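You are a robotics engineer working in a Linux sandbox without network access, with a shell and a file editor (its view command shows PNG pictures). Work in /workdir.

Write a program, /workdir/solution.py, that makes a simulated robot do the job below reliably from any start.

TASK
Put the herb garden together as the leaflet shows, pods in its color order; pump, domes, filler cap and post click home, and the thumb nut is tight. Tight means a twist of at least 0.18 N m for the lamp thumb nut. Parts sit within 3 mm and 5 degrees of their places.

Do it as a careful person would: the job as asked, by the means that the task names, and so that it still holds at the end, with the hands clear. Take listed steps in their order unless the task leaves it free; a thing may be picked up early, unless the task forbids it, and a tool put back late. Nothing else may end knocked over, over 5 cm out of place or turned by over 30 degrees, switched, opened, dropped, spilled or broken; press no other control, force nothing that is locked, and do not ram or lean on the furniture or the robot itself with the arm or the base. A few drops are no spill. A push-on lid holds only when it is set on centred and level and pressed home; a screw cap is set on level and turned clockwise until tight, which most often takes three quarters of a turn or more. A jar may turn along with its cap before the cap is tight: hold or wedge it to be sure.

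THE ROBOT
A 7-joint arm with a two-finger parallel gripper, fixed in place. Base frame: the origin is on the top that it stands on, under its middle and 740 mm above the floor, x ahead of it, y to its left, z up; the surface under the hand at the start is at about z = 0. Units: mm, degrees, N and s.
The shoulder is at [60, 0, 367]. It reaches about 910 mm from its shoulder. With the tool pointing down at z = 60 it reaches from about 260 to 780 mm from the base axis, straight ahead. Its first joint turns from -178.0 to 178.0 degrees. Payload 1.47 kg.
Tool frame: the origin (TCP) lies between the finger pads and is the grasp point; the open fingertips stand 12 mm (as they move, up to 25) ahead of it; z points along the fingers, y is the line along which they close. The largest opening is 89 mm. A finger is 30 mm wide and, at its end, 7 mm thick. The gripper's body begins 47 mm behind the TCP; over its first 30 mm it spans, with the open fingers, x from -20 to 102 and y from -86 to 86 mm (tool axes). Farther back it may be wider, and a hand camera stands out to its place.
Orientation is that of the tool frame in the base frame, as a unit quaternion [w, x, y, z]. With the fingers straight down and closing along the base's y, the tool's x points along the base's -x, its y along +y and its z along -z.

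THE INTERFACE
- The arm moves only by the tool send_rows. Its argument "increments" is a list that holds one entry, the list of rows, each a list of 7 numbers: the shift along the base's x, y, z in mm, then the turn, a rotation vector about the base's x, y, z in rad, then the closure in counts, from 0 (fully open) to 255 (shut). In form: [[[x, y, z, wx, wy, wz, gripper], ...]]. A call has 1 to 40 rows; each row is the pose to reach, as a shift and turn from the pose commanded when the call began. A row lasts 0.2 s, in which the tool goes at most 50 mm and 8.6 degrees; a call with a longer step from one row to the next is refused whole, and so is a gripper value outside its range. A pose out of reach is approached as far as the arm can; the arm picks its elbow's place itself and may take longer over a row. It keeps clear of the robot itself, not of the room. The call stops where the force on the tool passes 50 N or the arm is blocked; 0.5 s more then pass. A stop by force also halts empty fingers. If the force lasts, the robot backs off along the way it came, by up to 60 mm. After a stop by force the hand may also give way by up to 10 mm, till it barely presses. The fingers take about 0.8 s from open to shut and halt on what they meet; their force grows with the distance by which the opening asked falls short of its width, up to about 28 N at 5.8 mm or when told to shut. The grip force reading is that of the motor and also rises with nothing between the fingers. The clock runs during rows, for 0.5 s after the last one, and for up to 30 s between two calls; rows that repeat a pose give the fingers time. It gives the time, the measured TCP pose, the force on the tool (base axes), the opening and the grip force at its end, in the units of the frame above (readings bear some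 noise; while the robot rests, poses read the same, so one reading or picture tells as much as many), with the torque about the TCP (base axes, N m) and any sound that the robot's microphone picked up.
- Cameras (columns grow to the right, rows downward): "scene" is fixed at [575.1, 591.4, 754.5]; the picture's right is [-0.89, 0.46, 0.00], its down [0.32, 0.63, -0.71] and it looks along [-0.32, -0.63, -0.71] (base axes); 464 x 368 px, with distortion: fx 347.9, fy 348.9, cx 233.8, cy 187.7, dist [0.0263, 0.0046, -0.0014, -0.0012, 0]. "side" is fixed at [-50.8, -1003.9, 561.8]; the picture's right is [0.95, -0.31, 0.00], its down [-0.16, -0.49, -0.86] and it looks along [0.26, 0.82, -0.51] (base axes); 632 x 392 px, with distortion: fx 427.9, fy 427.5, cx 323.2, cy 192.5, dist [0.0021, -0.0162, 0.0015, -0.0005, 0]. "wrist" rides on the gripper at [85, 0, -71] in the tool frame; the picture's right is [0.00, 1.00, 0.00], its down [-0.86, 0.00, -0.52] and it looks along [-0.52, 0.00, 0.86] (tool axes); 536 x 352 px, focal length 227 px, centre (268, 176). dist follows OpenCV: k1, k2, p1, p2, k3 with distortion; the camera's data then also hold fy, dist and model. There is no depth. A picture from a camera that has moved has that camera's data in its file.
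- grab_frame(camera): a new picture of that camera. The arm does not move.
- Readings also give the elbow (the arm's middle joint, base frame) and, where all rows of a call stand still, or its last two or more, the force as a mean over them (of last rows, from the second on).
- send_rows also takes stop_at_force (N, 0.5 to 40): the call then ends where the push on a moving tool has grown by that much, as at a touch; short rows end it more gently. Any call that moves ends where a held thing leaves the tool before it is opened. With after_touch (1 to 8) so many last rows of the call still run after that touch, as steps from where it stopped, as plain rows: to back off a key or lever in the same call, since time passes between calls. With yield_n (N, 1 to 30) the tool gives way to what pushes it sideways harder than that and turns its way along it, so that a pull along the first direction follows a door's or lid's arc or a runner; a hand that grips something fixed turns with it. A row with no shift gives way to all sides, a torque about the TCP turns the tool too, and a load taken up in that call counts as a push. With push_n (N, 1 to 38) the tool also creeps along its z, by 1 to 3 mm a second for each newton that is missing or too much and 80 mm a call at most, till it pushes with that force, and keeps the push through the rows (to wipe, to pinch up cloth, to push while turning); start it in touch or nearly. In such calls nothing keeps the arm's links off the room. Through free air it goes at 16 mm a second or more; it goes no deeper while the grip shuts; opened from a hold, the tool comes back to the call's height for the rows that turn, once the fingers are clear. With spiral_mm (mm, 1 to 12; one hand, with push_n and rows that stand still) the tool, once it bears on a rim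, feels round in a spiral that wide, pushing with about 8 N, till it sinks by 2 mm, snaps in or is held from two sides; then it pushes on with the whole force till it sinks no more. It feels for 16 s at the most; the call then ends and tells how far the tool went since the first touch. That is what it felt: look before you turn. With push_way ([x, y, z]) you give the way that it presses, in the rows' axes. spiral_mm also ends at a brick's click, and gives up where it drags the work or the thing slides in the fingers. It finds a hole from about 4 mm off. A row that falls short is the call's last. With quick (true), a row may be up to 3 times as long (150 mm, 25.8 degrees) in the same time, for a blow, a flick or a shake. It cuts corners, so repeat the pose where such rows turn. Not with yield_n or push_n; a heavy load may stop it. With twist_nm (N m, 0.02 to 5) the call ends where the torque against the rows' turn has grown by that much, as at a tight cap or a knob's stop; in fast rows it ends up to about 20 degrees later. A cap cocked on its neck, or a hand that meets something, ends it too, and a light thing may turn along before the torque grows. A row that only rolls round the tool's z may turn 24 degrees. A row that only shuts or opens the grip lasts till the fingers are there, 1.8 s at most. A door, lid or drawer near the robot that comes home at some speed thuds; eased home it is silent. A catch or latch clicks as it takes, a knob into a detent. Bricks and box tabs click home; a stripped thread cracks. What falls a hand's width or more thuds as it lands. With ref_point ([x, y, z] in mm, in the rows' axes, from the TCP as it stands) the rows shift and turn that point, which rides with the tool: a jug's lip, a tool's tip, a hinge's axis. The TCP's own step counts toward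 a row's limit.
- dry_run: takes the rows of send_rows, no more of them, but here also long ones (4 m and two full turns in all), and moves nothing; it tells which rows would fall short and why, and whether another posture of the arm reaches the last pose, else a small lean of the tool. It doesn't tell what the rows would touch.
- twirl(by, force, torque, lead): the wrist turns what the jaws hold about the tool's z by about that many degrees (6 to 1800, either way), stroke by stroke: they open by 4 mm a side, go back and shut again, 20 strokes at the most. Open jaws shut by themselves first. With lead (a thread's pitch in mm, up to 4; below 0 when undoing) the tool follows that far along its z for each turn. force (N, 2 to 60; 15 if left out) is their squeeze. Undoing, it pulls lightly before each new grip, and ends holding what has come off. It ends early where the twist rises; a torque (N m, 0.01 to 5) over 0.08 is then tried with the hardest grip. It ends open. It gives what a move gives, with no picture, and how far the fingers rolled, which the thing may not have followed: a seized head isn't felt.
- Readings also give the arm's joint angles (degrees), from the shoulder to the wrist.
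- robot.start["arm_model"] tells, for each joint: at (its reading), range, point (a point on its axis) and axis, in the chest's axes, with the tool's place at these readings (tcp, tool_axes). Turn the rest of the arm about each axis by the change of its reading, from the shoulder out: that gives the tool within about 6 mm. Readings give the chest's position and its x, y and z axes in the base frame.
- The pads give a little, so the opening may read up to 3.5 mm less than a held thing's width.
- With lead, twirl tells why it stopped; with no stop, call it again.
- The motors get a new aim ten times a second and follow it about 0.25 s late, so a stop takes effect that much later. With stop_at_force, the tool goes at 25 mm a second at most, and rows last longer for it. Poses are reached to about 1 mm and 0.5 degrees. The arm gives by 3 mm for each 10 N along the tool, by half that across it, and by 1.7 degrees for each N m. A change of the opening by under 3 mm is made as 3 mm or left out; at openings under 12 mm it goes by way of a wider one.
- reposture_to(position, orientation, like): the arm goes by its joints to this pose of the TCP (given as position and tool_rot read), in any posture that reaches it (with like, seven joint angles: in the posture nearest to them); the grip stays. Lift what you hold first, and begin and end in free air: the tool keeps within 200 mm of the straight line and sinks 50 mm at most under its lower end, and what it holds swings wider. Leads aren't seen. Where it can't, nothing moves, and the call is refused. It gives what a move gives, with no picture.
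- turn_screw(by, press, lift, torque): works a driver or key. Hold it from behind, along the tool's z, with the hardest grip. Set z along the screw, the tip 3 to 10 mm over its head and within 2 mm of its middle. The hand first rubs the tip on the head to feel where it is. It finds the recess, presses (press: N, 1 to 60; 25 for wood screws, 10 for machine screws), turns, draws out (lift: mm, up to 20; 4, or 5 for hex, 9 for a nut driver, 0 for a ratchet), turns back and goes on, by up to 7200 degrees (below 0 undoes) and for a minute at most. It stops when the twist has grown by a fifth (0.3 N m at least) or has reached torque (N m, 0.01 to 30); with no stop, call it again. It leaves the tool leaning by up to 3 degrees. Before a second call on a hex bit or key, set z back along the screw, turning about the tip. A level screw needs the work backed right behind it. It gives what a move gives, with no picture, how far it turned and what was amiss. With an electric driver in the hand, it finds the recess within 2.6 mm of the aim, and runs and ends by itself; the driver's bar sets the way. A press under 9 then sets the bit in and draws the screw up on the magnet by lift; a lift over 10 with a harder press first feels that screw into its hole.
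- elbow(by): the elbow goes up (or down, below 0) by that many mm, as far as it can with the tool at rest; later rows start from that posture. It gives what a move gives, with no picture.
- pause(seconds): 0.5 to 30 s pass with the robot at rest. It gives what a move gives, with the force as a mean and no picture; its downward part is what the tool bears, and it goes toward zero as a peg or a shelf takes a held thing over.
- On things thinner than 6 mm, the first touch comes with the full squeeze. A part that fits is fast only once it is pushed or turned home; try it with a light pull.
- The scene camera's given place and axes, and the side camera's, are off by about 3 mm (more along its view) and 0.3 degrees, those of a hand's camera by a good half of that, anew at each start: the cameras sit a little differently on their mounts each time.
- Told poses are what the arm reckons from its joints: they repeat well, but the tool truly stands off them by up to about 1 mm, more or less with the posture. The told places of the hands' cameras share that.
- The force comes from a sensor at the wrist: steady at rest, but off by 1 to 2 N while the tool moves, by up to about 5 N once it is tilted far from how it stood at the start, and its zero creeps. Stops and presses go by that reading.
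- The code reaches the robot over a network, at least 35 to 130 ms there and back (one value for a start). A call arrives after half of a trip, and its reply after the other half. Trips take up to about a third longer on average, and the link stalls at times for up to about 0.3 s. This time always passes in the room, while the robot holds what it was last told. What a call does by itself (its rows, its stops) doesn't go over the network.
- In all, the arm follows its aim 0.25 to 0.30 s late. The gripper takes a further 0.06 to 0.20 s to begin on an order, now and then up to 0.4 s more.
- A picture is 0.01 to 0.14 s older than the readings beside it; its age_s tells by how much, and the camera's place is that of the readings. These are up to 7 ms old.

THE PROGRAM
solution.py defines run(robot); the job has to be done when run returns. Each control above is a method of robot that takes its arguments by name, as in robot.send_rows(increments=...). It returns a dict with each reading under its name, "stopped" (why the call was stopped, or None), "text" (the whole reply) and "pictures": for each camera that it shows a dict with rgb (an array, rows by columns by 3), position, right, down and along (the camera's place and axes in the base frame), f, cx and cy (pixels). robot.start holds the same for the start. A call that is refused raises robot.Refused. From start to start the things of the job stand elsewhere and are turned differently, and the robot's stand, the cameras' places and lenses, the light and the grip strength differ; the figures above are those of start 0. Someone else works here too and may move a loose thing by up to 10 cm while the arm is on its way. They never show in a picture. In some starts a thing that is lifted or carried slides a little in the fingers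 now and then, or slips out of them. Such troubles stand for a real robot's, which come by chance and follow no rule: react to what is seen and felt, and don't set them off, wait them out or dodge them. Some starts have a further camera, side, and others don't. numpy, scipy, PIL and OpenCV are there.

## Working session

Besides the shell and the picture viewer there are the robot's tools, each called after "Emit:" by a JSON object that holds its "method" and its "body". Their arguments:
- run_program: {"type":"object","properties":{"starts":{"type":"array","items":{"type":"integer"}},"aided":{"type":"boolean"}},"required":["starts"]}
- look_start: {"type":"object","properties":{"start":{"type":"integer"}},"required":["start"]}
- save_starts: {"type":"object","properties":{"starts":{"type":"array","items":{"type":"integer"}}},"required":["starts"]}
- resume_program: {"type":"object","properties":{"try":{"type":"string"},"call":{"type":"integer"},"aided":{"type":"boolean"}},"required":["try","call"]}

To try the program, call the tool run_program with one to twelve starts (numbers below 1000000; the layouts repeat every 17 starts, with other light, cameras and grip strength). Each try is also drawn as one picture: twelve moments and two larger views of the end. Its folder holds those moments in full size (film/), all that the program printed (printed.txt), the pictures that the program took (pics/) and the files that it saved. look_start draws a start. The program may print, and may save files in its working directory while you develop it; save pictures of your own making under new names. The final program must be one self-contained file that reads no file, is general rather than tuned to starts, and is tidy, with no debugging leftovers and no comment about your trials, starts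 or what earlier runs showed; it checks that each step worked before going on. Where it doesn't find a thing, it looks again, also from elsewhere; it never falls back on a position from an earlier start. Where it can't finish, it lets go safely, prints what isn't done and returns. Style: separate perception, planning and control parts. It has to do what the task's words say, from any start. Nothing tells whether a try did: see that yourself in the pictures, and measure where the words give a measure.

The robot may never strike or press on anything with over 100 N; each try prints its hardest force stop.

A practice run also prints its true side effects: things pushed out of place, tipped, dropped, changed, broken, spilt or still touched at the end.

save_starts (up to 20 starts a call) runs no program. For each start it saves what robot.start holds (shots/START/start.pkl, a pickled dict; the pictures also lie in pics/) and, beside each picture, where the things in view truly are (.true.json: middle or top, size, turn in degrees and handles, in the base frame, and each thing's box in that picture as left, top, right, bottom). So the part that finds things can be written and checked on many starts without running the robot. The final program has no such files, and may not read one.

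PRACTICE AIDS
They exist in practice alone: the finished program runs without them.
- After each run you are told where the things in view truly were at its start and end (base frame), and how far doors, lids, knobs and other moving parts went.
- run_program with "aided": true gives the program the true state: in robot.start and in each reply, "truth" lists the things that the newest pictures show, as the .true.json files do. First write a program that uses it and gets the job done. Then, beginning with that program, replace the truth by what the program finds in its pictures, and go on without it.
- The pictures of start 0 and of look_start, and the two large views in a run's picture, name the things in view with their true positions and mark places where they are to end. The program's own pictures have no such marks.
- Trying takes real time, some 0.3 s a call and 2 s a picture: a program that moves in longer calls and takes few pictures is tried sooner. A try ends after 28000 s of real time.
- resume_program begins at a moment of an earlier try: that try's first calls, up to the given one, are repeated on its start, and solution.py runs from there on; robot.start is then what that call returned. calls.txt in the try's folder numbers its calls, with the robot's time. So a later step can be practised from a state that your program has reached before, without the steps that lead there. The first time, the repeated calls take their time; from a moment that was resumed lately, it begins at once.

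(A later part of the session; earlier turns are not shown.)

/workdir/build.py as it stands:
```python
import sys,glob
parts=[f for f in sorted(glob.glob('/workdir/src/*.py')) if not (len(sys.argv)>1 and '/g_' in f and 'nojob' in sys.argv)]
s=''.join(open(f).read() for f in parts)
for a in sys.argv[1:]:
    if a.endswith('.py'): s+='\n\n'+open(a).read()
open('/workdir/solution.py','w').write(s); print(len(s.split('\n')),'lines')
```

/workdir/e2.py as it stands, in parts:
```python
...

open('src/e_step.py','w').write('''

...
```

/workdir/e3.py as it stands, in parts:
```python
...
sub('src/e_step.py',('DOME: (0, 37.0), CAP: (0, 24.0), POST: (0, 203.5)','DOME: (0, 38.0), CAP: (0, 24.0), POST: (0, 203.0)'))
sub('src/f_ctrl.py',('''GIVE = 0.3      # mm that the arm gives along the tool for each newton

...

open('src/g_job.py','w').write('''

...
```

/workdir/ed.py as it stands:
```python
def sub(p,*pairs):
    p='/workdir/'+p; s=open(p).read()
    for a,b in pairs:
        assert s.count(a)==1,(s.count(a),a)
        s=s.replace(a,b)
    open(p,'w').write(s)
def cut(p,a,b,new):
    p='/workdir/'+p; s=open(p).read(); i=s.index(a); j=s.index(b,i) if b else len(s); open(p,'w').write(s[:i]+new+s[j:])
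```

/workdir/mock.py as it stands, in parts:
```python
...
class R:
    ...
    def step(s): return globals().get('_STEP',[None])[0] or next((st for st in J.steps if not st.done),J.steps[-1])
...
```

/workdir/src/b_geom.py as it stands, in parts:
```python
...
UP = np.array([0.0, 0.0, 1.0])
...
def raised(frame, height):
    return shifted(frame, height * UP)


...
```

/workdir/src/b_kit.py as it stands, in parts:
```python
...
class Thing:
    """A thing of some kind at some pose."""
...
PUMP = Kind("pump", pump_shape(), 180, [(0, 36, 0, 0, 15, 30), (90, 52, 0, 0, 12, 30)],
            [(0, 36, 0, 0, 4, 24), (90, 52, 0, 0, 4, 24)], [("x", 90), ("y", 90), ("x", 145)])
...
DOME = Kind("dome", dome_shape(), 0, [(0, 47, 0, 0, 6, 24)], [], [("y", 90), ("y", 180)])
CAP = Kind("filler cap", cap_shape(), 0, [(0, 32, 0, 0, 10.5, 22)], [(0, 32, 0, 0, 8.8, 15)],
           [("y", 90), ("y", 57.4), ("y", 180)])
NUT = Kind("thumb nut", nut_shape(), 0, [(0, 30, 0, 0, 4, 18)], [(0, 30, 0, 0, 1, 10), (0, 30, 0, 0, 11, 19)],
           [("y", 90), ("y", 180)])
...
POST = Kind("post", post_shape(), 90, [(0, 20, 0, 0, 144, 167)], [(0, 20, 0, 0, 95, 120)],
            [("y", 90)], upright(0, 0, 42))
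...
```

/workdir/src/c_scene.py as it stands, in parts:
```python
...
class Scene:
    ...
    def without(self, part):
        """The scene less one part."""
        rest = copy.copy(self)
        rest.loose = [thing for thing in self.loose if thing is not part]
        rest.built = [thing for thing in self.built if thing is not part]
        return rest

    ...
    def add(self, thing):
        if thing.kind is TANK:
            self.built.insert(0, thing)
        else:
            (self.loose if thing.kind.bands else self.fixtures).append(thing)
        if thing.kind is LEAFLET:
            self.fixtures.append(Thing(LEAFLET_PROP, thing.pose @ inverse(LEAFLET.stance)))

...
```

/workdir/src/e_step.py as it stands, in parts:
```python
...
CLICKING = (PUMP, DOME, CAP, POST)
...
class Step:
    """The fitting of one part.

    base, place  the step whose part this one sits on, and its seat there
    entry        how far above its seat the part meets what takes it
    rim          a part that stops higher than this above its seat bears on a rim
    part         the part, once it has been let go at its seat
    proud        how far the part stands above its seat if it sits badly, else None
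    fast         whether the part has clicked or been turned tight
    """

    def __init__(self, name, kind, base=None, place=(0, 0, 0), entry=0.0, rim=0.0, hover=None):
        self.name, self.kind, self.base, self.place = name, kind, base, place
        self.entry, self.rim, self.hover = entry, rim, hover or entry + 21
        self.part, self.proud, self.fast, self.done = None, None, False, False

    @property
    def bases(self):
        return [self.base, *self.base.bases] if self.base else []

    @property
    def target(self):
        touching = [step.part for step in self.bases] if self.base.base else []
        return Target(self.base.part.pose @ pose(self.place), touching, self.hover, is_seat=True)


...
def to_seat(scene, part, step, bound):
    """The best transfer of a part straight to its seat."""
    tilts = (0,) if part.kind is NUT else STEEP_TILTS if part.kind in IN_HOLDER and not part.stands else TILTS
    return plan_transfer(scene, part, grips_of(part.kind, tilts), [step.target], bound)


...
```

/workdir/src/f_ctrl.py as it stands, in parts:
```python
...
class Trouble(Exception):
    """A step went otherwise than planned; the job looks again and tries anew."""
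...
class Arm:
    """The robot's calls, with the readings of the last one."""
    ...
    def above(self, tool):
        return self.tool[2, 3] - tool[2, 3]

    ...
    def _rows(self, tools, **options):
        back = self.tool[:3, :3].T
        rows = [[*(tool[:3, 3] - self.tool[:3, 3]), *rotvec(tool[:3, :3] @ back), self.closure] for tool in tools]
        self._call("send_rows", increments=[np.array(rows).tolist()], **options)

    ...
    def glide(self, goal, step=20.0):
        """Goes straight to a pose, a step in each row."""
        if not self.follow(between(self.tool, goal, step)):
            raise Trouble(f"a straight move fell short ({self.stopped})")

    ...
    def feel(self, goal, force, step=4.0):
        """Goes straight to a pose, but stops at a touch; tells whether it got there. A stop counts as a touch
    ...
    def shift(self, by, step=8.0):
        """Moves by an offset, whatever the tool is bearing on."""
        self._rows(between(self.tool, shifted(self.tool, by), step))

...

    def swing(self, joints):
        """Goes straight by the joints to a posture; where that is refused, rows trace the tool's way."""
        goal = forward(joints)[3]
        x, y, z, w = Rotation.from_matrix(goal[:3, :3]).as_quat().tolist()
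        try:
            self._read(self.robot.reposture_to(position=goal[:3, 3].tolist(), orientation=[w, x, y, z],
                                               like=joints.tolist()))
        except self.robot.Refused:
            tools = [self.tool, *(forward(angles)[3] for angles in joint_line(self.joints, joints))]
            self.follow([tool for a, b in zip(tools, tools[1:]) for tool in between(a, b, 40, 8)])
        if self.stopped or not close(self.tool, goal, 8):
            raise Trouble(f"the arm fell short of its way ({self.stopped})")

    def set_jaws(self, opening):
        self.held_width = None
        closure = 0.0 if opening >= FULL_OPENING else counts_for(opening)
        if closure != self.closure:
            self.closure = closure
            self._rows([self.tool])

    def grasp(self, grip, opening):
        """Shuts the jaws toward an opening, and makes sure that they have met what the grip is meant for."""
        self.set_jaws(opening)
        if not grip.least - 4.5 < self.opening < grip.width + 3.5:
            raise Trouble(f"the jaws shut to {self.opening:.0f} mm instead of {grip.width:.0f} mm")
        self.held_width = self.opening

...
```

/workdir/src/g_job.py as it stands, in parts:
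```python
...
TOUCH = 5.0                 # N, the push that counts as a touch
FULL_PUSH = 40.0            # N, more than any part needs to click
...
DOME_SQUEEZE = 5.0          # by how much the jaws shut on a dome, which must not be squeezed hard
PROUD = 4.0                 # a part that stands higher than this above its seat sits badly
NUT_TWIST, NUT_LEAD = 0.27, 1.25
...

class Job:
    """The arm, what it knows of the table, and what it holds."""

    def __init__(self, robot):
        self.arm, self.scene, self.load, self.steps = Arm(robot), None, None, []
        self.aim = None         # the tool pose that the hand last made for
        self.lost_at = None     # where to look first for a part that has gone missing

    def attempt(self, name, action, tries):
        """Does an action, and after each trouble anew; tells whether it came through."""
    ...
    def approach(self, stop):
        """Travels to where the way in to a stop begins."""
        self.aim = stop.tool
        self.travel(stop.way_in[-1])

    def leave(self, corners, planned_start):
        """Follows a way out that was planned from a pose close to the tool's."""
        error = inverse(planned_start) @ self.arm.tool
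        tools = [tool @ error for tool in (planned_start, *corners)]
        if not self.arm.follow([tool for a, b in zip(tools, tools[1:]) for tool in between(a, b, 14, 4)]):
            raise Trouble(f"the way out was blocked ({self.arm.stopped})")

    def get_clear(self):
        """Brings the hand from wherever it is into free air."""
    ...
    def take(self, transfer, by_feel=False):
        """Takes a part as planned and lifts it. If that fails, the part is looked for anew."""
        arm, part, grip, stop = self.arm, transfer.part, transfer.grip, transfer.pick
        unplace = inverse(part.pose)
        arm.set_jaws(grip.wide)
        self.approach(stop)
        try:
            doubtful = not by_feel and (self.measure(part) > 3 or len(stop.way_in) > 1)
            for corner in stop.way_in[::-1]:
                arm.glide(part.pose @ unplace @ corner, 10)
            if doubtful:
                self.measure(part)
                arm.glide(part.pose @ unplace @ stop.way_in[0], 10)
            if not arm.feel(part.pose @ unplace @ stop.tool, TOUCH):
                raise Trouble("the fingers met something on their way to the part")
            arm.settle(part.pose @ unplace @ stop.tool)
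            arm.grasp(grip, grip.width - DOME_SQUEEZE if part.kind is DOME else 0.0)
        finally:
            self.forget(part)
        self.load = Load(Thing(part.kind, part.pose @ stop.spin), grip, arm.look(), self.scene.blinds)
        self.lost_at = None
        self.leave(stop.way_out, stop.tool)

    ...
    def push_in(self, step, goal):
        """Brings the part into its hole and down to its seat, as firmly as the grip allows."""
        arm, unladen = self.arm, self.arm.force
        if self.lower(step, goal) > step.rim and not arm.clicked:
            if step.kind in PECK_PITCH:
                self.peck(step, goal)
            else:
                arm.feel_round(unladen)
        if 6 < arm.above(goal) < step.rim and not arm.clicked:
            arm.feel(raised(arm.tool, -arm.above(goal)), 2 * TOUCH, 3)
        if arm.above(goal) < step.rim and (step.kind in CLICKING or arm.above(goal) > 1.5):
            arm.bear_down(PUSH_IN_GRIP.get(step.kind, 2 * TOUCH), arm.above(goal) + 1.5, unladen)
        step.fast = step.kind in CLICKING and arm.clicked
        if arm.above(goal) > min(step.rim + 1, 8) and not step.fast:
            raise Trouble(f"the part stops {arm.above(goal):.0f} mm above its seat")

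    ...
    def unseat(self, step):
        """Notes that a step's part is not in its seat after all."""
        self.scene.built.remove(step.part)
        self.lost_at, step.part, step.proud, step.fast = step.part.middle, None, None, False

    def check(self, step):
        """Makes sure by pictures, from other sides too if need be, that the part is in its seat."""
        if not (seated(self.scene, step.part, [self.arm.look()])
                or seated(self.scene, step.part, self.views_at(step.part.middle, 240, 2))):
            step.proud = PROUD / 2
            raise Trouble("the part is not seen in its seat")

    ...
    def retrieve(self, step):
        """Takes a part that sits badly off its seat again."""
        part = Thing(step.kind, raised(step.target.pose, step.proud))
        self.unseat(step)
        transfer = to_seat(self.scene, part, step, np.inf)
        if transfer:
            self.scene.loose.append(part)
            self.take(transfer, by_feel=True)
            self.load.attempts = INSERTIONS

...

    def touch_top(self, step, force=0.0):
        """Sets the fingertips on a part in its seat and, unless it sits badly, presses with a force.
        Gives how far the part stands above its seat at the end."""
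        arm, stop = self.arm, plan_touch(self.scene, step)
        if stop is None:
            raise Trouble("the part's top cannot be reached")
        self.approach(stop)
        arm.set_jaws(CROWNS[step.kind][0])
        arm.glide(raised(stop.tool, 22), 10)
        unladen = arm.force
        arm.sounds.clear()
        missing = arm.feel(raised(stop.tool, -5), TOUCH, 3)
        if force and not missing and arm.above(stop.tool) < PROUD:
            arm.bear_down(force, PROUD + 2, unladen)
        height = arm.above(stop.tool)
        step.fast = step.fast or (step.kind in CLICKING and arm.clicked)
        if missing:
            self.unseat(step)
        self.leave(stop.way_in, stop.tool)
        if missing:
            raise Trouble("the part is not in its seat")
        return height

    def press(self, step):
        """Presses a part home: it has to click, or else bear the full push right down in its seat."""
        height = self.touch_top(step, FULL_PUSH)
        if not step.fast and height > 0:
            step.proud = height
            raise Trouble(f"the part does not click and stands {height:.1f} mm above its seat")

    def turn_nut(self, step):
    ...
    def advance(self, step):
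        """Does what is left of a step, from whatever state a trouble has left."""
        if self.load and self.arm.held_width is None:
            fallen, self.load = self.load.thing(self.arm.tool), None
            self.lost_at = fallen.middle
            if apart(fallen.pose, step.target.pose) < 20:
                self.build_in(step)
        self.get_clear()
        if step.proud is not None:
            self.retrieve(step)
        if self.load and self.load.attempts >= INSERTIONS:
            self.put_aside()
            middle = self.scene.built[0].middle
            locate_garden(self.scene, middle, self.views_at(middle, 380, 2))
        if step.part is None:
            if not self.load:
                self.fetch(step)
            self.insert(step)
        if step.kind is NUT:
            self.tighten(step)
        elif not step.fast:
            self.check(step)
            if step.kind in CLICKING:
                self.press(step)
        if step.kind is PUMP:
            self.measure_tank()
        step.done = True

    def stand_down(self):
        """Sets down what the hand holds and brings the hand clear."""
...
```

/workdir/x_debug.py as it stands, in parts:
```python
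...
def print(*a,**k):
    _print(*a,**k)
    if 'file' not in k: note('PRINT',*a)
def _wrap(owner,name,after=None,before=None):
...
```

```bash
cd /workdir && python3 - <<'E'
from ed import sub
sub('src/f_ctrl.py',('''    def swing(self, joints):''','''    def weigh(self):
        """The downward force on the tool, as a mean over some small moves, since each leaves an error of its own."""
        here, forces = self.tool, []
        for _ in range(6):
            self._rows([raised(here, 1.5), here, here])
            forces.append(-self.force[2])
        return np.mean(forces)

    def swing(self, joints):'''))
sub('src/g_job.py',
('''PROUD = 4.0 ''','''LOOSE_WEIGHT = {DOME: 0.33, CAP: 0.9, NUT: 1.2, PUMP: 2.0, POST: 2.6}    # N, more than a part weighs without its base
PROUD = 4.0 '''),
('''class Job:
''','''def shut_on(kind, grip):
    """The opening toward which the jaws shut on a part."""
    return grip.width - DOME_SQUEEZE if kind is DOME else 0.0


class Job:
'''),
('''arm.grasp(grip, grip.width - DOME_SQUEEZE if part.kind is DOME else 0.0)''','''arm.grasp(grip, shut_on(part.kind, grip))'''),
('''        step.fast = step.kind in CLICKING and arm.clicked
        if arm.above(goal) > min(step.rim + 1, 8) and not step.fast:''','''        if arm.above(goal) > min(step.rim + 1, 8) and not self.is_home(step):'''),
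('''        """Takes a part that sits badly off its seat again."""
        part = Thing(step.kind, raised(step.target.pose, step.proud))
        self.unseat(step)
        transfer = to_seat(self.scene, part, step, np.inf)
        if transfer:''','''        """Takes a part that seems to sit badly off its seat again, unless its base would come along."""
        part = Thing(step.kind, raised(step.target.pose, step.proud))
        transfer = to_seat(self.scene.without(step.part), part, step, np.inf)
        if transfer and step.kind in LOOSE_WEIGHT and self.holds_under_pull(transfer):
            step.fast, step.proud = step.proud < PROUD, None
            return
        self.unseat(step)
        if transfer:'''),
('''    def touch_top(self, step, force=0.0):''','''    def is_home(self, step):
        """Whether a part is known to be fast. Its click may come at any time, even as the hand lets go."""
        return step.fast or (step.kind in CLICKING and self.arm.clicked)

    def holds_under_pull(self, transfer):
        """Lifts a part a little in its seat and puts it back; tells whether more than its own weight came along."""
        arm, kind, grip, stop = self.arm, transfer.part.kind, transfer.grip, transfer.pick
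        arm.set_jaws(grip.wide)
        self.approach(stop)
        for corner in stop.way_in[::-1]:
            arm.glide(corner, 10)
        if not arm.feel(stop.tool, TOUCH):
            self.get_clear()
            return False
        unladen = arm.weigh()
        arm.set_jaws(shut_on(kind, grip))
        arm.shift(5 * UP, 1.5)
        weight = arm.weigh() - unladen
        arm.feel(stop.tool, 2 * TOUCH, 1.5)
        arm.set_jaws(grip.wide)
        self.leave(stop.way_in, stop.tool)
        return weight > LOOSE_WEIGHT[kind]

    def touch_top(self, step, force=0.0):'''),
('''        unladen = arm.force
        arm.sounds.clear()
''','''        unladen = arm.force
'''),
('''        step.fast = step.fast or (step.kind in CLICKING and arm.clicked)
''',''),
('''        """Presses a part home: it has to click, or else bear the full push right down in its seat."""
        height = self.touch_top(step, FULL_PUSH)
        if not step.fast and height > 0:
            step.proud = height
            raise Trouble(f"the part does not click and stands {height:.1f} mm above its seat")
''','''        """Presses a part home, twice if need be; it has to click."""
        height = self.touch_top(step, FULL_PUSH)
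        if height < PROUD and not self.is_home(step):
            height = self.touch_top(step, FULL_PUSH)
        if not self.is_home(step):
            step.proud = max(height, 0.0)
            raise Trouble(f"the part does not click and stands {step.proud:.1f} mm above its seat")
'''),
('''        elif not step.fast:
            self.check(step)''','''        elif not self.is_home(step):
            self.check(step)'''),
('''        step.done = True
''','''        step.done = True
        self.arm.sounds.clear()
'''))
sub('src/e_step.py',("fast         whether the part has clicked or been turned tight","fast         whether the part has been turned tight, or has held under a pull"))
E
cat > x_deaf.py <<'E'
# the first click of each clicking kind goes unheard; dome 2 and others get no press the first time
_rd0=Arm._read; _DEAF=[False]
def _read_deaf(self,reply):
    _rd0(self,reply)
    if _DEAF[0]: self.sounds.clear()
Arm._read=_read_deaf
_adv=Job.advance; _WEAK=[0]; _SEEN=set()
def _advance(self,step):
    if step.name not in _SEEN:
        _SEEN.add(step.name); _DEAF[0]=step.name in ('pump','dome 1','dome 2','filler cap','post'); _WEAK[0]=3 if step.name in ('dome 2','filler cap','post') else 0
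    return _adv(self,step)
Job.advance=_advance
_bd=Arm.bear_down
def _bear(self,f,d,u):
    if _WEAK[0]: _WEAK[0]-=1; f=3
    return _bd(self,f,d,u)
Arm.bear_down=_bear
_W=[]
_wrap(Arm,'weigh',lambda r,b,self:_W.append(r))
_wrap(Job,'holds_under_pull',lambda r,b,self,t:print('PULL',t.part.kind.name,r,'%.2f'%(_W[-1]-_W[-2])))
E
python3 build.py x_debug.py x_deaf.py; grep -h "  top" -B0 <(for d in runs/05[0456]_*; do sed -n '/plan thumb nut/,$p' $d/log.txt; done) | awk '{print $(NF-1),$NF}' | sort -n | tr '\n' ';'; echo; sed -n '/plan dome 3/,/PRINT/p' runs/056_start264/log.txt | grep -v "swing off" | cut -c1-150 | head -17; grep -B3 -A12 "post: the part is not" runs/056_start264/log.txt | grep -v "swing off" | cut -c1-150
```

```text
3121 lines
-0.8 True;-0.6 True;-0.5 False;-0.5 True;-0.5 True;-0.5 True;-0.5 True;-0.4 False;-0.4 True;-0.4 True;-0.4 True;-0.3 False;-0.3 True;-0.3 True;-0.3 True;-0.2 False;-0.2 True;-0.2 True;-0.2 True;-0.1 False;-0.1 False;-0.1 False;-0.1 True;-0.1 True;-- --;-- --;-- --;-- --;-- --;-- --;-- --;-- --;-- --;-- --;-- --;-- --;-- --;-- --;-- --;-- --;-- --;-- --;-- --;-- --;-- --;-- --;-- --;-- --;-- --;-- --;-- --;-- --;-- --;-- --;-- --;-- --;-- --;-- --;-- --;-- --;-- --;-- --;-- --;-- --;-- --;-- --;-- --;-- --;-- --;-- --;-- --;-- --;-- --;-- --;-- --;-- --;-- --;-- --;-- --;-- --;-- --;-- --;-- --;-- --;0.0 False;0.0 True;0.0 True;0.0 True;0.0 True;0.0 True;0.1 True;0.1 True;0.1 True;0.2 True;0.3 True;0.3 True;0.4 False;0.4 True;0.6 True;1.8 False;2.1 False;2.1 False;2.2 False;2.2 False;2.3 False;2.3 False;2.4 False;2.4 False;2.8 False;3.0 False;3.9 False;4.5 False;4.6 False;4.7 False;4.8 False;4.8 False;4.8 False;4.9 False;5.0 False;5.4 False;5.6 False;
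[ 587  787] plan dome 3 ('1.2 tilt 0 at', [386.0, 121.0], '', 'lean 0')
[ 603  797]   sight pic 75 dome m0.54 s0.61 n89 d [-0.3 -0. ] 0.0
[ 609  800]   feel True off [-0.4  0.7  0.5] z29.6 F[0. 0. 1.] w62.6 
[ 612  803]   grasp z30.2 F[ 0. -1.  1.] w45.5 
[ 622  816]   slide [-0.4  0.4  1.1] [1.1 4.7 0. ] s0.57 n112
[ 622  817]   garden pic 78 True s0.55 n396 tank [0.2 0.4] 0.3 base [0.1 0.6]
[ 628  822]   feel True off [0.1 0.3 0.5] z151.5 F[ 0. -0.  1.] w46.9 
[ 633  828]   feel False off [ 0.4 -0.7 16.6] z137.6 F[ 0. -0.  1.] w46.9 : the force on the
[ 636  835]    reply None stopped in row 8: it sank and bears again, or is held from two sides; the commanded pose is now the measured one w 46.9 
[ 636  835]   push 9 {'spiral_mm': 5} moved [-0.3  0.3 -8.2] z129.4 F[0. 0. 2.] w46.9 : it sank and bear
[ 638  840]   garden pic 79 True s0.46 n349 tank [ 0.  -0.4] -0.2 base [ 0.  -0.4]
[ 638  840]   sight pic 79 dome m0.75 s0.43 n67 d [1.8 1.1] 0.0
[ 638  840]  press dome 3
[ 649  849]   feel False off [ 0.1 -0.1 12.7] z165.0 F[-0. -0.  2.] w0.0 : the force on the
[ 651  851]   top 7.7 False
[ 651  851] PRINT dome 3: the part does not click and stands 7.7 mm above its seat
[ 736  942] plan dome 3 ('1.1 tilt 0 at', [107.0, -494.0], '', 'lean 0')
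[ 969 1275]   top -0.2 True
[ 969 1275] plan post ('0.6 tilt 0 at', [435.0, -452.0], '', 'lean 0')
[ 975 1280]   sight pic 111 post m0.22 s0.38 n75 d [0.9 1.2] -1.8
[ 975 1280] PRINT post: the part is not where it was
[ 975 1280]  look_for post [ 435.  -452.5  143.7]
[ 985 1292]   find_again holder True [0.6 0.  0. ]
[ 985 1292]   sight pic 114 post m0.28 s0.47 n214 d [-0.1  0.2] -0.1
[ 985 1292]  looked; lack []
[ 985 1293] plan post ('0.6 tilt 0 at', [436.0, -452.0], '', 'lean 0')
[ 995 1299]   sight pic 115 post m0.27 s0.57 n75 d [0. 0.] -0.1
[1000 1302]   feel True off [-0.2 -0.7 -0.1] z210.9 F[ 0. -1.  1.] w35.7 
[1003 1303]   grasp z211.4 F[ 0. -0.  1.] w19.9 
[1011 1313]   slide [-1.2  0.5  0.6] [-0.   0.7 -0.1] s0.47 n106
[1011 1315]   garden pic 118 True s0.52 n938 tank [ 0.9 -0.1] -0.5 base [ 0.9 -0.1]
[1018 1320]   feel True off [ 0.1 -0.3  0.1] z258.9 F[ 0. -1. -0.] w19.9 
[1022 1327]   feel False off [ 0.  -0.8 40.4] z257.5 F[ 0. -1.  1.] w19.9 : the force on the
```

```bash
cd /workdir && python3 build.py x_debug.py && OMP_NUM_THREADS=1 timeout 550 python3 mock.py 16 | tail -3; python3 build.py x_debug.py x_deaf.py
```

```text
3099 lines
The herb garden is put together.
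3121 lines
```

Emit:
{"method": "run_program", "body": {"starts": [260,259,251], "aided": true}}

```text
start 260: the program ran to its end; ended at 2102 s after 1329 calls; force stops 0; side effects: none; picture: runs/058_start260/film.png
truly, at the start (base frame, mm): herb garden tank middle [390.0, -10.0, 44.0], turned -53.0 degrees; planting deck middle [247.0, 198.0, 18.0], turned 45.0 degrees; grow basket middle [577.0, -480.0, 29.0], turned -89.0 degrees; basil seed pod middle [688.0, -387.0, 32.0], turned -153.0 degrees; grow basket middle [544.0, -322.0, 29.0], turned 144.0 degrees; chive seed pod middle [848.0, -75.0, 32.0], turned 7.0 degrees; grow basket middle [481.0, -377.0, 29.0], turned 79.0 degrees; dill seed pod middle [579.0, -238.0, 32.0], turned 128.0 degrees; grow basket middle [825.0, -186.0, 29.0], turned 96.0 degrees; thyme seed pod middle [387.0, -247.0, 32.0], turned 11.0 degrees; water gauge middle [727.0, -146.0, 57.0], turned -59.0 degrees; grow lamp middle [536.0, 89.0, 12.0], turned -45.0 degrees; water pump middle [284.0, -172.0, 20.0], turned 100.0 degrees; grow dome middle [80.0, 248.0, 19.0], turned -67.0 degrees; grow dome middle [86.0, 367.0, 19.0], turned 81.0 degrees; grow dome middle [169.0, 306.0, 19.0], turned -56.0 degrees
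truly, at the end (base frame, mm): herb garden tank middle [392.0, -9.0, 44.0], turned -53.0 degrees; planting deck middle [379.0, -19.0, 97.0], turned -53.0 degrees; grow basket middle [420.0, -34.0, 79.0], turned 145.0 degrees; basil seed pod middle [331.0, 81.0, 86.0], turned 5.0 degrees; grow basket middle [375.0, 22.0, 79.0], turned -150.0 degrees; chive seed pod middle [376.0, 22.0, 86.0], turned -167.0 degrees; grow basket middle [332.0, 81.0, 79.0], turned -148.0 degrees; dill seed pod middle [420.0, -34.0, 86.0], turned 106.0 degrees; grow basket middle [464.0, -92.0, 79.0], turned 178.0 degrees; thyme seed pod middle [464.0, -91.0, 86.0], turned -86.0 degrees; water gauge middle [286.0, 46.0, 81.0], turned 79.0 degrees; grow lamp middle [417.0, 11.0, 232.0], turned -53.0 degrees; water pump middle [375.0, -22.0, 32.0], turned -53.0 degrees; grow dome middle [464.0, -92.0, 114.0], turned -178.0 degrees; grow dome middle [375.0, 22.0, 114.0], turned -58.0 degrees; grow dome middle [420.0, -34.0, 114.0], turned -167.0 degrees
pump: the part does not click and stands 0.5 mm above its seat
PULL pump True 11.87
dome 1: the part does not click and stands 0.1 mm above its seat
PULL dome True 0.37
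dome 2: the part does not click and stands 1.4 mm above its seat
PULL dome False 0.13
dome 2: the part does not click and stands 0.3 mm above its seat
PULL dome True 0.45
filler cap: the part does not click and stands 0.9 mm above its seat
PULL filler cap False 0.12
filler cap: the part is not where it was
filler cap: the part does not click and stands 0.0 mm above its seat
PULL filler cap True 2.77
post: the part does not click and stands 1.7 mm above its seat
PULL post False 0.92
post: the part does not click and stands 0.3 mm above its seat
PULL post True 7.35
The herb garden is put together.

start 259: the program ran to its end; ended at 3051 s after 1814 calls; force stops 0; side effects: none; picture: runs/058_start259/film.png
truly, at the start (base frame, mm): herb garden tank middle [281.0, -114.0, 44.0], turned -88.0 degrees; planting deck middle [294.0, 159.0, 18.0], turned 3.0 degrees; grow basket middle [214.0, -333.0, 29.0], turned 58.0 degrees; basil seed pod middle [449.0, -270.0, 32.0], turned 34.0 degrees; grow basket middle [28.0, -324.0, 29.0], turned 169.0 degrees; chive seed pod middle [177.0, -511.0, 32.0], turned 105.0 degrees; grow basket middle [224.0, -437.0, 29.0], turned -83.0 degrees; dill seed pod middle [98.0, -556.0, 32.0], turned -90.0 degrees; grow basket middle [352.0, -660.0, 29.0], turned 106.0 degrees; thyme seed pod middle [90.0, -168.0, 32.0], turned 133.0 degrees; water gauge middle [406.0, -418.0, 57.0], turned -94.0 degrees; grow lamp middle [443.0, -98.0, 12.0], turned -90.0 degrees; water pump middle [495.0, -582.0, 20.0], turned 138.0 degrees; grow dome middle [67.0, 291.0, 19.0], turned -62.0 degrees; grow dome middle [167.0, 319.0, 19.0], turned 6.0 degrees; grow dome middle [559.0, 229.0, 19.0], turned -129.0 degrees
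truly, at the end (base frame, mm): herb garden tank middle [282.0, -113.0, 44.0], turned -88.0 degrees; planting deck middle [266.0, -113.0, 97.0], turned -88.0 degrees; grow basket middle [288.0, -77.0, 79.0], turned 108.0 degrees; basil seed pod middle [285.0, -6.0, 86.0], turned -52.0 degrees; grow basket middle [290.0, -148.0, 79.0], turned -129.0 degrees; chive seed pod middle [288.0, -78.0, 86.0], turned -177.0 degrees; grow basket middle [285.0, -5.0, 79.0], turned -51.0 degrees; dill seed pod middle [290.0, -147.0, 86.0], turned -25.0 degrees; grow basket middle [293.0, -221.0, 79.0], turned -27.0 degrees; thyme seed pod middle [293.0, -220.0, 86.0], turned 180.0 degrees; water gauge middle [228.0, -7.0, 81.0], turned -34.0 degrees; grow lamp middle [314.0, -112.0, 232.0], turned -89.0 degrees; water pump middle [261.0, -114.0, 31.0], turned 92.0 degrees; grow dome middle [290.0, -148.0, 114.0], turned 165.0 degrees; grow dome middle [288.0, -77.0, 114.0], turned -103.0 degrees; grow dome middle [293.0, -221.0, 114.0], turned 172.0 degrees
pump: the part does not click and stands 0.4 mm above its seat
PULL pump True 12.15
dome 1: the part does not click and stands 0.3 mm above its seat
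PULL dome False 0.13
dome 1: the part meets something on its way down
dome 1: the part meets something on its way down
dome 1: the part meets something on its way down
dome 1: the part does not click and stands 0.1 mm above its seat
PULL dome False 0.27
dome 1: the part meets something on its way down
dome 1: the part meets something on its way down
dome 1: the part meets something on its way down
dome 1: the part does not click and stands 0.3 mm above its seat
PULL dome True 0.53
dome 2: the part does not click and stands 1.6 mm above its seat
PULL dome False 0.07
dome 2: the part does not click and stands 0.2 mm above its seat
PULL dome True 0.48
filler cap: the part does not click and stands 0.8 mm above its seat
PULL filler cap False -0.03
filler cap: the part is not where it was
filler cap: the part is not where it was
filler cap: the part does not click and stands 0.0 mm above its seat
PULL filler cap True 2.53
post: the part does not click and stands 1.4 mm above its seat
PULL post False 0.77
post: the part does not click and stands 0.4 mm above its seat
PULL post True 6.67
The herb garden is put together.

start 251: the program ran to its end; ended at 2546 s after 1465 calls; force stops 0; side effects: none; picture: runs/058_start251/film.png
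truly, at the start (base frame, mm): herb garden tank middle [135.0, -247.0, 44.0], turned -170.0 degrees; planting deck middle [327.0, 87.0, 18.0], turned -1.0 degrees; grow basket middle [195.0, -501.0, 29.0], turned 179.0 degrees; basil seed pod middle [43.0, -398.0, 32.0], turned -16.0 degrees; grow basket middle [561.0, -459.0, 29.0], turned 172.0 degrees; chive seed pod middle [280.0, -711.0, 32.0], turned -174.0 degrees; grow basket middle [163.0, -588.0, 29.0], turned -120.0 degrees; dill seed pod middle [490.0, -538.0, 32.0], turned -12.0 degrees; grow basket middle [248.0, -651.0, 29.0], turned -84.0 degrees; thyme seed pod middle [53.0, -702.0, 32.0], turned -180.0 degrees; water gauge middle [413.0, -509.0, 57.0], turned -83.0 degrees; grow lamp middle [399.0, -239.0, 12.0], turned -92.0 degrees; water pump middle [177.0, -413.0, 20.0], turned 65.0 degrees; grow dome middle [391.0, -57.0, 19.0], turned -103.0 degrees; grow dome middle [236.0, 287.0, 19.0], turned 34.0 degrees; grow dome middle [340.0, 228.0, 19.0], turned 159.0 degrees
truly, at the end (base frame, mm): herb garden tank middle [134.0, -248.0, 44.0], turned -170.0 degrees; planting deck middle [131.0, -232.0, 97.0], turned -170.0 degrees; grow basket middle [241.0, -234.0, 79.0], turned 177.0 degrees; basil seed pod middle [242.0, -235.0, 86.0], turned 161.0 degrees; grow basket middle [28.0, -273.0, 79.0], turned -88.0 degrees; chive seed pod middle [171.0, -248.0, 86.0], turned 77.0 degrees; grow basket middle [171.0, -247.0, 79.0], turned 86.0 degrees; dill seed pod middle [101.0, -259.0, 86.0], turned 127.0 degrees; grow basket middle [100.0, -260.0, 79.0], turned -35.0 degrees; thyme seed pod middle [27.0, -273.0, 86.0], turned -64.0 degrees; water gauge middle [231.0, -178.0, 81.0], turned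 -61.0 degrees; grow lamp middle [140.0, -279.0, 232.0], turned -171.0 degrees; water pump middle [130.0, -227.0, 31.0], turned 10.0 degrees; grow dome middle [28.0, -273.0, 114.0], turned -153.0 degrees; grow dome middle [100.0, -260.0, 114.0], turned -4.0 degrees; grow dome middle [171.0, -247.0, 114.0], turned -172.0 degrees
pump: the part does not click and stands 0.4 mm above its seat
PULL pump True 11.78
dome 1: the part does not click and stands 0.0 mm above its seat
PULL dome True 0.42
dome 2: the part does not click and stands 1.0 mm above its seat
PULL dome False 0.05
dome 2: the part does not click and stands 0.0 mm above its seat
PULL dome True 0.45
filler cap: the part does not click and stands 0.6 mm above its seat
PULL filler cap False 0.22
filler cap: the part is not where it was
filler cap: the part does not click and stands 0.2 mm above its seat
PULL filler cap True 1.65
post: the part does not click and stands 1.0 mm above its seat
PULL post False 0.80
post: the part does not click and stands 0.0 mm above its seat
PULL post True 6.90
The herb garden is put together.
```

```bash
cd /workdir && cp -r src backup/src_058 && python3 build.py x_debug.py && grep -n -E "snap|pop|PULL" runs/058_start259/log.txt | cut -c1-70 | head -8; for r in 058_start260 058_start251 056_start257; do grep -B8 -A10 "filler cap: the part is not where" runs/$r/log.txt | grep -E "cand|sight|plan|PRINT" | cut -c12-125 | head -14; echo; done
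```

```text
3099 lines
17:[ 151  216]    reply snap None w 52.1 
31:[ 264  332] PRINT PULL pump True 12.15
137:[ 749  941]    reply snap None w 0.0 
146:[ 850 1146] PRINT PULL dome False 0.13
191:[1139 1600] PRINT PULL dome False 0.27
235:[1433 2072] PRINT PULL dome True 0.53
257:[1576 2277] PRINT PULL dome False 0.07
284:[1730 2496]    reply snap None w 0.0 
 plan filler cap ('0.0 tilt 0 at', [525.0, -270.0], '', 'lean 0')
   sight pic 131 filler cap m0.54 s0.25 n88 d [-4.3  1.3] 0.0
 PRINT filler cap: the part is not where it was
    cand pic 134 3 views filler cap m0.77 s0.50 [ 523. -264.   15.] lean 57
    cand pic 134 3 views filler cap m0.75 s0.49 [ 523. -263.   15.] lean 57
    cand pic 134 3 views filler cap m-0.04 s0.10 [666. -87. 163.] lean 118
    cand pic 137 6 views filler cap m0.76 s0.43 [ 523. -264.   15.] lean 57
    cand pic 137 6 views filler cap m0.73 s0.27 [ 522. -265.   17.] lean 180
 plan filler cap ('1.8 tilt 32 at', [523.0, -264.0], '', 'lean 57')
   sight pic 138 filler cap m0.65 s0.40 n91 d [-0.2 -0.2] -0.2

 plan filler cap ('3.5 tilt 56 at', [135.0, -450.0], 'stage lean 0', 'lean 90')
   sight pic 131 filler cap m0.48 s0.20 n90 d [-1.5  0.6] 179.3
 PRINT filler cap: the part is not where it was
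    cand pic 134 3 views filler cap m0.67 s0.49 [ 130. -454.   16.] lean 89
    cand pic 134 3 views filler cap m0.65 s0.48 [ 130. -454.   16.] lean 90
    cand pic 134 3 views filler cap m0.63 s0.49 [ 130. -454.   16.] lean 89
    cand pic 137 6 views filler cap m0.73 s0.41 [ 131. -454.   16.] lean 89
    cand pic 137 6 views filler cap m0.69 s0.17 [ 129. -452.   16.] lean 90
 plan filler cap ('0.6 tilt 90 at', [131.0, -454.0], 'stage lean 90', 'lean 89')
   sight pic 138 filler cap m0.61 s0.58 n88 d [-0.  -0.1] 0.1

 plan filler cap ('0.0 tilt 0 at', [90.0, -450.0], '', 'lean 0')
   sight pic 116 filler cap m0.62 s0.22 n88 d [-2.  -0.7] 0.0
 PRINT filler cap: the part is not where it was
    cand pic 119 3 views filler cap m0.75 s0.34 [  84. -452.   15.] lean 57
    cand pic 119 3 views filler cap m0.77 s0.31 [  86. -452.   15.] lean 57
    cand pic 119 3 views filler cap m0.74 s0.19 [  85. -450.   16.] lean 89
    cand pic 122 6 views filler cap m0.82 s0.59 [  85. -450.   12.] lean 179
    cand pic 122 6 views filler cap m0.81 s0.59 [  85. -450.   12.] lean 179
 plan filler cap ('4.2 tilt 148 at', [85.0, -450.0], 'stage lean 90', 'lean 179')
 plan filler cap ('0.0 tilt 0 at', [90.0, -510.0], '', 'lean 0')
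   sight pic 140 filler cap m0.68 s0.22 n88 d [-5.3 -0.4] 0.0
 PRINT filler cap: the part is not where it was
    cand pic 143 3 views filler cap m0.76 s0.50 [  85. -508.   15.] lean 57
    cand pic 143 3 views filler cap m0.74 s0.37 [  83. -511.   15.] lean 57
```

```bash
cd /workdir && cat src/c_seek.py | sed -n 1,160p
```

```text
# ---- Finding a part however it has fallen -----------------------------------

class Clues:
    """Where one view shows some paints that the known things don't account for."""

    def __init__(self, view, scene, paints):
        self.view, self.eye, size = view, view.eye, view.open.shape
        pixels = np.indices(size)[::-1].reshape(2, -1).T
        rays = np.c_[(pixels - view.centre) / view.focal, np.ones(len(pixels))] @ view.camera[:3, :3].T
        over_table = scene.on_table(self.eye + rays * self.eye[2] / np.maximum(-rays[:, 2:], 1e-3)).reshape(size)
        known = np.where(over_table, view.fit_of(("lit wood",)), 1.0)
        self.depth = np.full(size, 1e4, np.float32)
        for thing in scene.blinds:
            points, coats = fine_skin(thing.kind)
            for coat in set(coats):
                spots, layer = carry(thing.pose, points[coats == coat]), np.full(size, 1e4, np.float32)
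                np.minimum.at(layer, view.index(spots), np.linalg.norm(spots - self.eye, axis=1).astype(np.float32))
                layer = cv2.erode(layer, np.ones((5, 5), np.uint8))
                nearer = layer < self.depth
                self.depth[nearer] = layer[nearer]
                known[nearer] = view.fit_of((IN_SHADE.get(coat, coat),))[nearer] if coat else 1.0
        each = np.array([view.fit_of((paint,)) * (1 - 0.7 * known) for paint in paints], np.float32)
        self.any = cv2.GaussianBlur(each.max(axis=0), (0, 0), 0.8)
        self.each = np.array([np.maximum(cv2.GaussianBlur(one, (0, 0), 0.8), 0.25 * self.any) for one in each])

    def sight(self, points):
        """The pixels that show the points, and which of the points nothing known hides."""
        index = self.view.index(points)
        return index, self.view.open[index] & (np.linalg.norm(points - self.eye, axis=-1) < self.depth[index] + 8)

    def around(self, corners):
        """How much of the paints shows just outside of the outlines of some sets of corners."""
        pixels, angles = self.view.project(corners), np.radians(np.arange(0, 360, 30))
        outermost = (pixels @ np.array([np.cos(angles), np.sin(angles)])).argmax(axis=1)
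        starts = np.take_along_axis(pixels, outermost[..., None], axis=1)
        sides = np.roll(starts, -1, axis=1) - starts
        outside = starts + 2.5 * unit(sides[..., ::-1] * (1, -1))
        ring = outside[:, :, None] + sides[:, :, None] * [[0.17], [0.5], [0.83]]
        ring = np.clip(ring + 0.5, 0, self.view.size - 1).astype(int)
        lengths = np.linalg.norm(sides, axis=2) + 1e-6
        return (self.any[ring[..., 1], ring[..., 0]].mean(axis=2) * lengths).sum(axis=1) / lengths.sum(axis=1)


class Seeker:
    """Seeks a kind at any pose, by laying its paints on the clues of some views."""

    def __init__(self, scene, kind, views):
        self.scene, self.kind, self.rng = scene, kind, np.random.default_rng(len(views))
        points, coats = fine_skin(kind)
        paints = sorted(set(coats) - {None})
        counts = np.array([np.sum(coats == paint) for paint in paints]) ** 0.5
        chosen = [self.rng.choice(np.flatnonzero(coats == paint), int(90 * count / counts.sum()))
                  for paint, count in zip(paints, counts)]
        self.coats = np.concatenate([np.full(len(some), number) for number, some in enumerate(chosen)])
        spots = points[np.concatenate(chosen)]
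        self.normals = unit(np.transpose([kind.shape.distance(spots + step) - kind.shape.distance(spots - step)
                                          for step in np.eye(3)]))
        self.spots = spots - kind.middle - 0.7 * self.normals
        outermost = {int((points @ way).argmax()) for way in self.rng.normal(size=(150, 3))}
        self.corners = points[sorted(outermost)] - kind.middle
        self.clues = [Clues(view, scene, paints) for view in views]

    def hot_spots(self, centre, radius):
        """Places within a radius of a centre at which the views agree on the paints, and how well they do."""
        step = float(np.clip(radius / 70, 4, 8))
        places = grid_of(np.multiply(centre, (1, 1, 0)), radius, step)
        places, found = places[self.scene.on_table(places)], []
        for height in np.arange(6, 200, 1.5 * step):
            points, fitting, shown = places + height * UP, 0.0, 0.4
            for clues in self.clues:
                index, free = clues.sight(points)
                fitting, shown = fitting + free * clues.any[index], shown + free
            found.append(np.c_[points, fitting / shown - height / 4000][fitting > 0.2 * shown])
        found = np.vstack(found)
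        return found[:, :3], found[:, 3]

    def rate(self, turns, middles, clues):
        """How well the part fits the clues at each of some poses."""
        spots, corners = (middles[:, None] + points @ turns.transpose(0, 2, 1) for points in (self.spots, self.corners))
        normals, total, weight = self.normals @ turns.transpose(0, 2, 1), 0.0, 0.3
        for clue in clues:
            index, free = clue.sight(spots)
            facing = np.clip(dot(normals, unit(clue.eye - middles)[:, None]) + 0.2, 0, 0.7)
            shares = facing * free / facing.sum(axis=1, keepdims=True)
            seen = shares.sum(axis=1)
            total = total + (shares * clue.each[(self.coats, *index)]).sum(axis=1) - 0.6 * seen * clue.around(corners)
            weight = weight + seen
        return total / weight + np.minimum(corners[:, :, 2].min(axis=1) + 1, 0) / 25

    def climb(self, places, clues, leaning):
        """Poses near some places, at a rest or else leaning, at which the part fits the clues; best first."""
        rng, kind, tries, climbers = self.rng, self.kind, 2500, 24
        resting = np.array([rest[:3, :3] for rest in kind.rests])[rng.integers(len(kind.rests), size=tries)]
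        leans = leaning * rng.normal(size=(tries, 3)) * rng.choice((0.25, 0.6, 2.0), (tries, 1))
        yaws = rng.uniform(0, 2 * np.pi, (tries, 1)) * UP
        turns = (Rotation.from_rotvec(yaws) * Rotation.from_rotvec(leans)).as_matrix() @ resting
        handles = rng.choice(self.spots, tries) * rng.uniform(0, 1, (tries, 1))
        middles = rng.choice(places, tries) - (turns @ handles[..., None])[..., 0]
        best = np.argsort(-self.rate(turns, middles, clues))[:climbers]
        turns, middles = turns[best], middles[best]
        for size in np.geomspace(max(6, kind.radius / 5), 0.7, 26):
            steps = size * rng.normal(size=(climbers, 9, 6)) * (rng.random((climbers, 9, 6)) < 0.5)
            steps[:, 0] = 0
            spins = Rotation.from_rotvec(steps[..., 3:].reshape(-1, 3) * (leaning, leaning, 1) * 1.6 / kind.radius)
            turns = spins.as_matrix() @ np.repeat(turns, 9, axis=0)
            middles = (middles[:, None] + steps[..., :3]).reshape(-1, 3)
            ratings = self.rate(turns, middles, clues)
            best = 9 * np.arange(climbers) + ratings.reshape(climbers, 9).argmax(axis=1)
            turns, middles = turns[best], middles[best]
        frames = []
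        for number in np.argsort(-ratings[best]):
            frame = pose(middles[number], turns[number]) @ pose(-kind.middle)
            if not any(alike(kind, frame, other) for other in frames):
                frames.append(frame)
        return frames

    def judge(self, part, fit, clues, leaning):
        """A sighting, marked down if the part would float, sink into something, or lean on nothing."""
        rooms = [nearness(part, thing) for thing in self.scene.blinds if not far_apart(part, thing)] + [20.0]
        floor = carry(part.pose, fine_skin(part.kind)[0])[:, 2].min()
        doubt = np.clip(abs(min(floor, *rooms)) - 3, 0, 10) / 30 + leaning * np.clip(min(rooms), 3, 12) / 60
        fit.support *= fit.count / (fit.count + 8 * len(clues))
        return Sighting(part, self.rate(part.pose[None, :3, :3], part.middle[None], clues)[0] - doubt, fit)

    def polish(self, frame, clues, leaning):
        """The sightings that come of laying a rough pose on the edges."""
        kind, views, others = self.kind, [clue.view for clue in clues], self.scene.blinds
        part = Thing(kind, frame)
        for doubt in (3.0, 1.5) if leaning else ():
            lean = min(np.degrees(1.3 * doubt / kind.radius), 2 * doubt)
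            twist = 4 * doubt if kind is POST else lean * (kind.period > 0)
            fit = align([part], views, others, part.pose @ pose(kind.middle), (doubt, doubt, doubt, lean, lean, twist))
        found = [self.judge(part, fit, clues, True)] if leaning else []
        level = at_rest(part, self.scene)
        if level:
            found.append(self.judge(level, align([level], views, others, level_frame(level), level_doubt(level, 3, 4)),
                                    clues, False))
        return found

    def sightings(self, centre, radius, count):
        """The best sighting at each of up to so many likely places within a radius of a centre; best first."""
        places, heats = self.hot_spots(centre, radius)
        found = []
        while len(found) < count and len(places):
            hottest = places[heats.argmax()]
            near = np.linalg.norm(places - hottest, axis=1) < self.kind.radius + 15
            clues = sorted((clue for clue in self.clues if clue.sight(hottest)[1]),
                           key=lambda clue: np.linalg.norm(clue.eye - hottest))[:4]
            options = [sighting for leaning in (False, True)
                       for frame in self.climb(places[near & (heats > 0.6 * heats.max())], clues, leaning)[:6]
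                       for sighting in self.polish(frame, clues, leaning)]
            found.append(max(options, key=lambda sighting: sighting.score))
            places, heats = places[~near], heats[~near]
        return sorted(found, key=lambda sighting: -sighting.score)


def find_standing_post(scene, views, centre, radius):
    """Finds the post if it stands on the table, where its sides mirror the wood and only its top shows its paint."""
```

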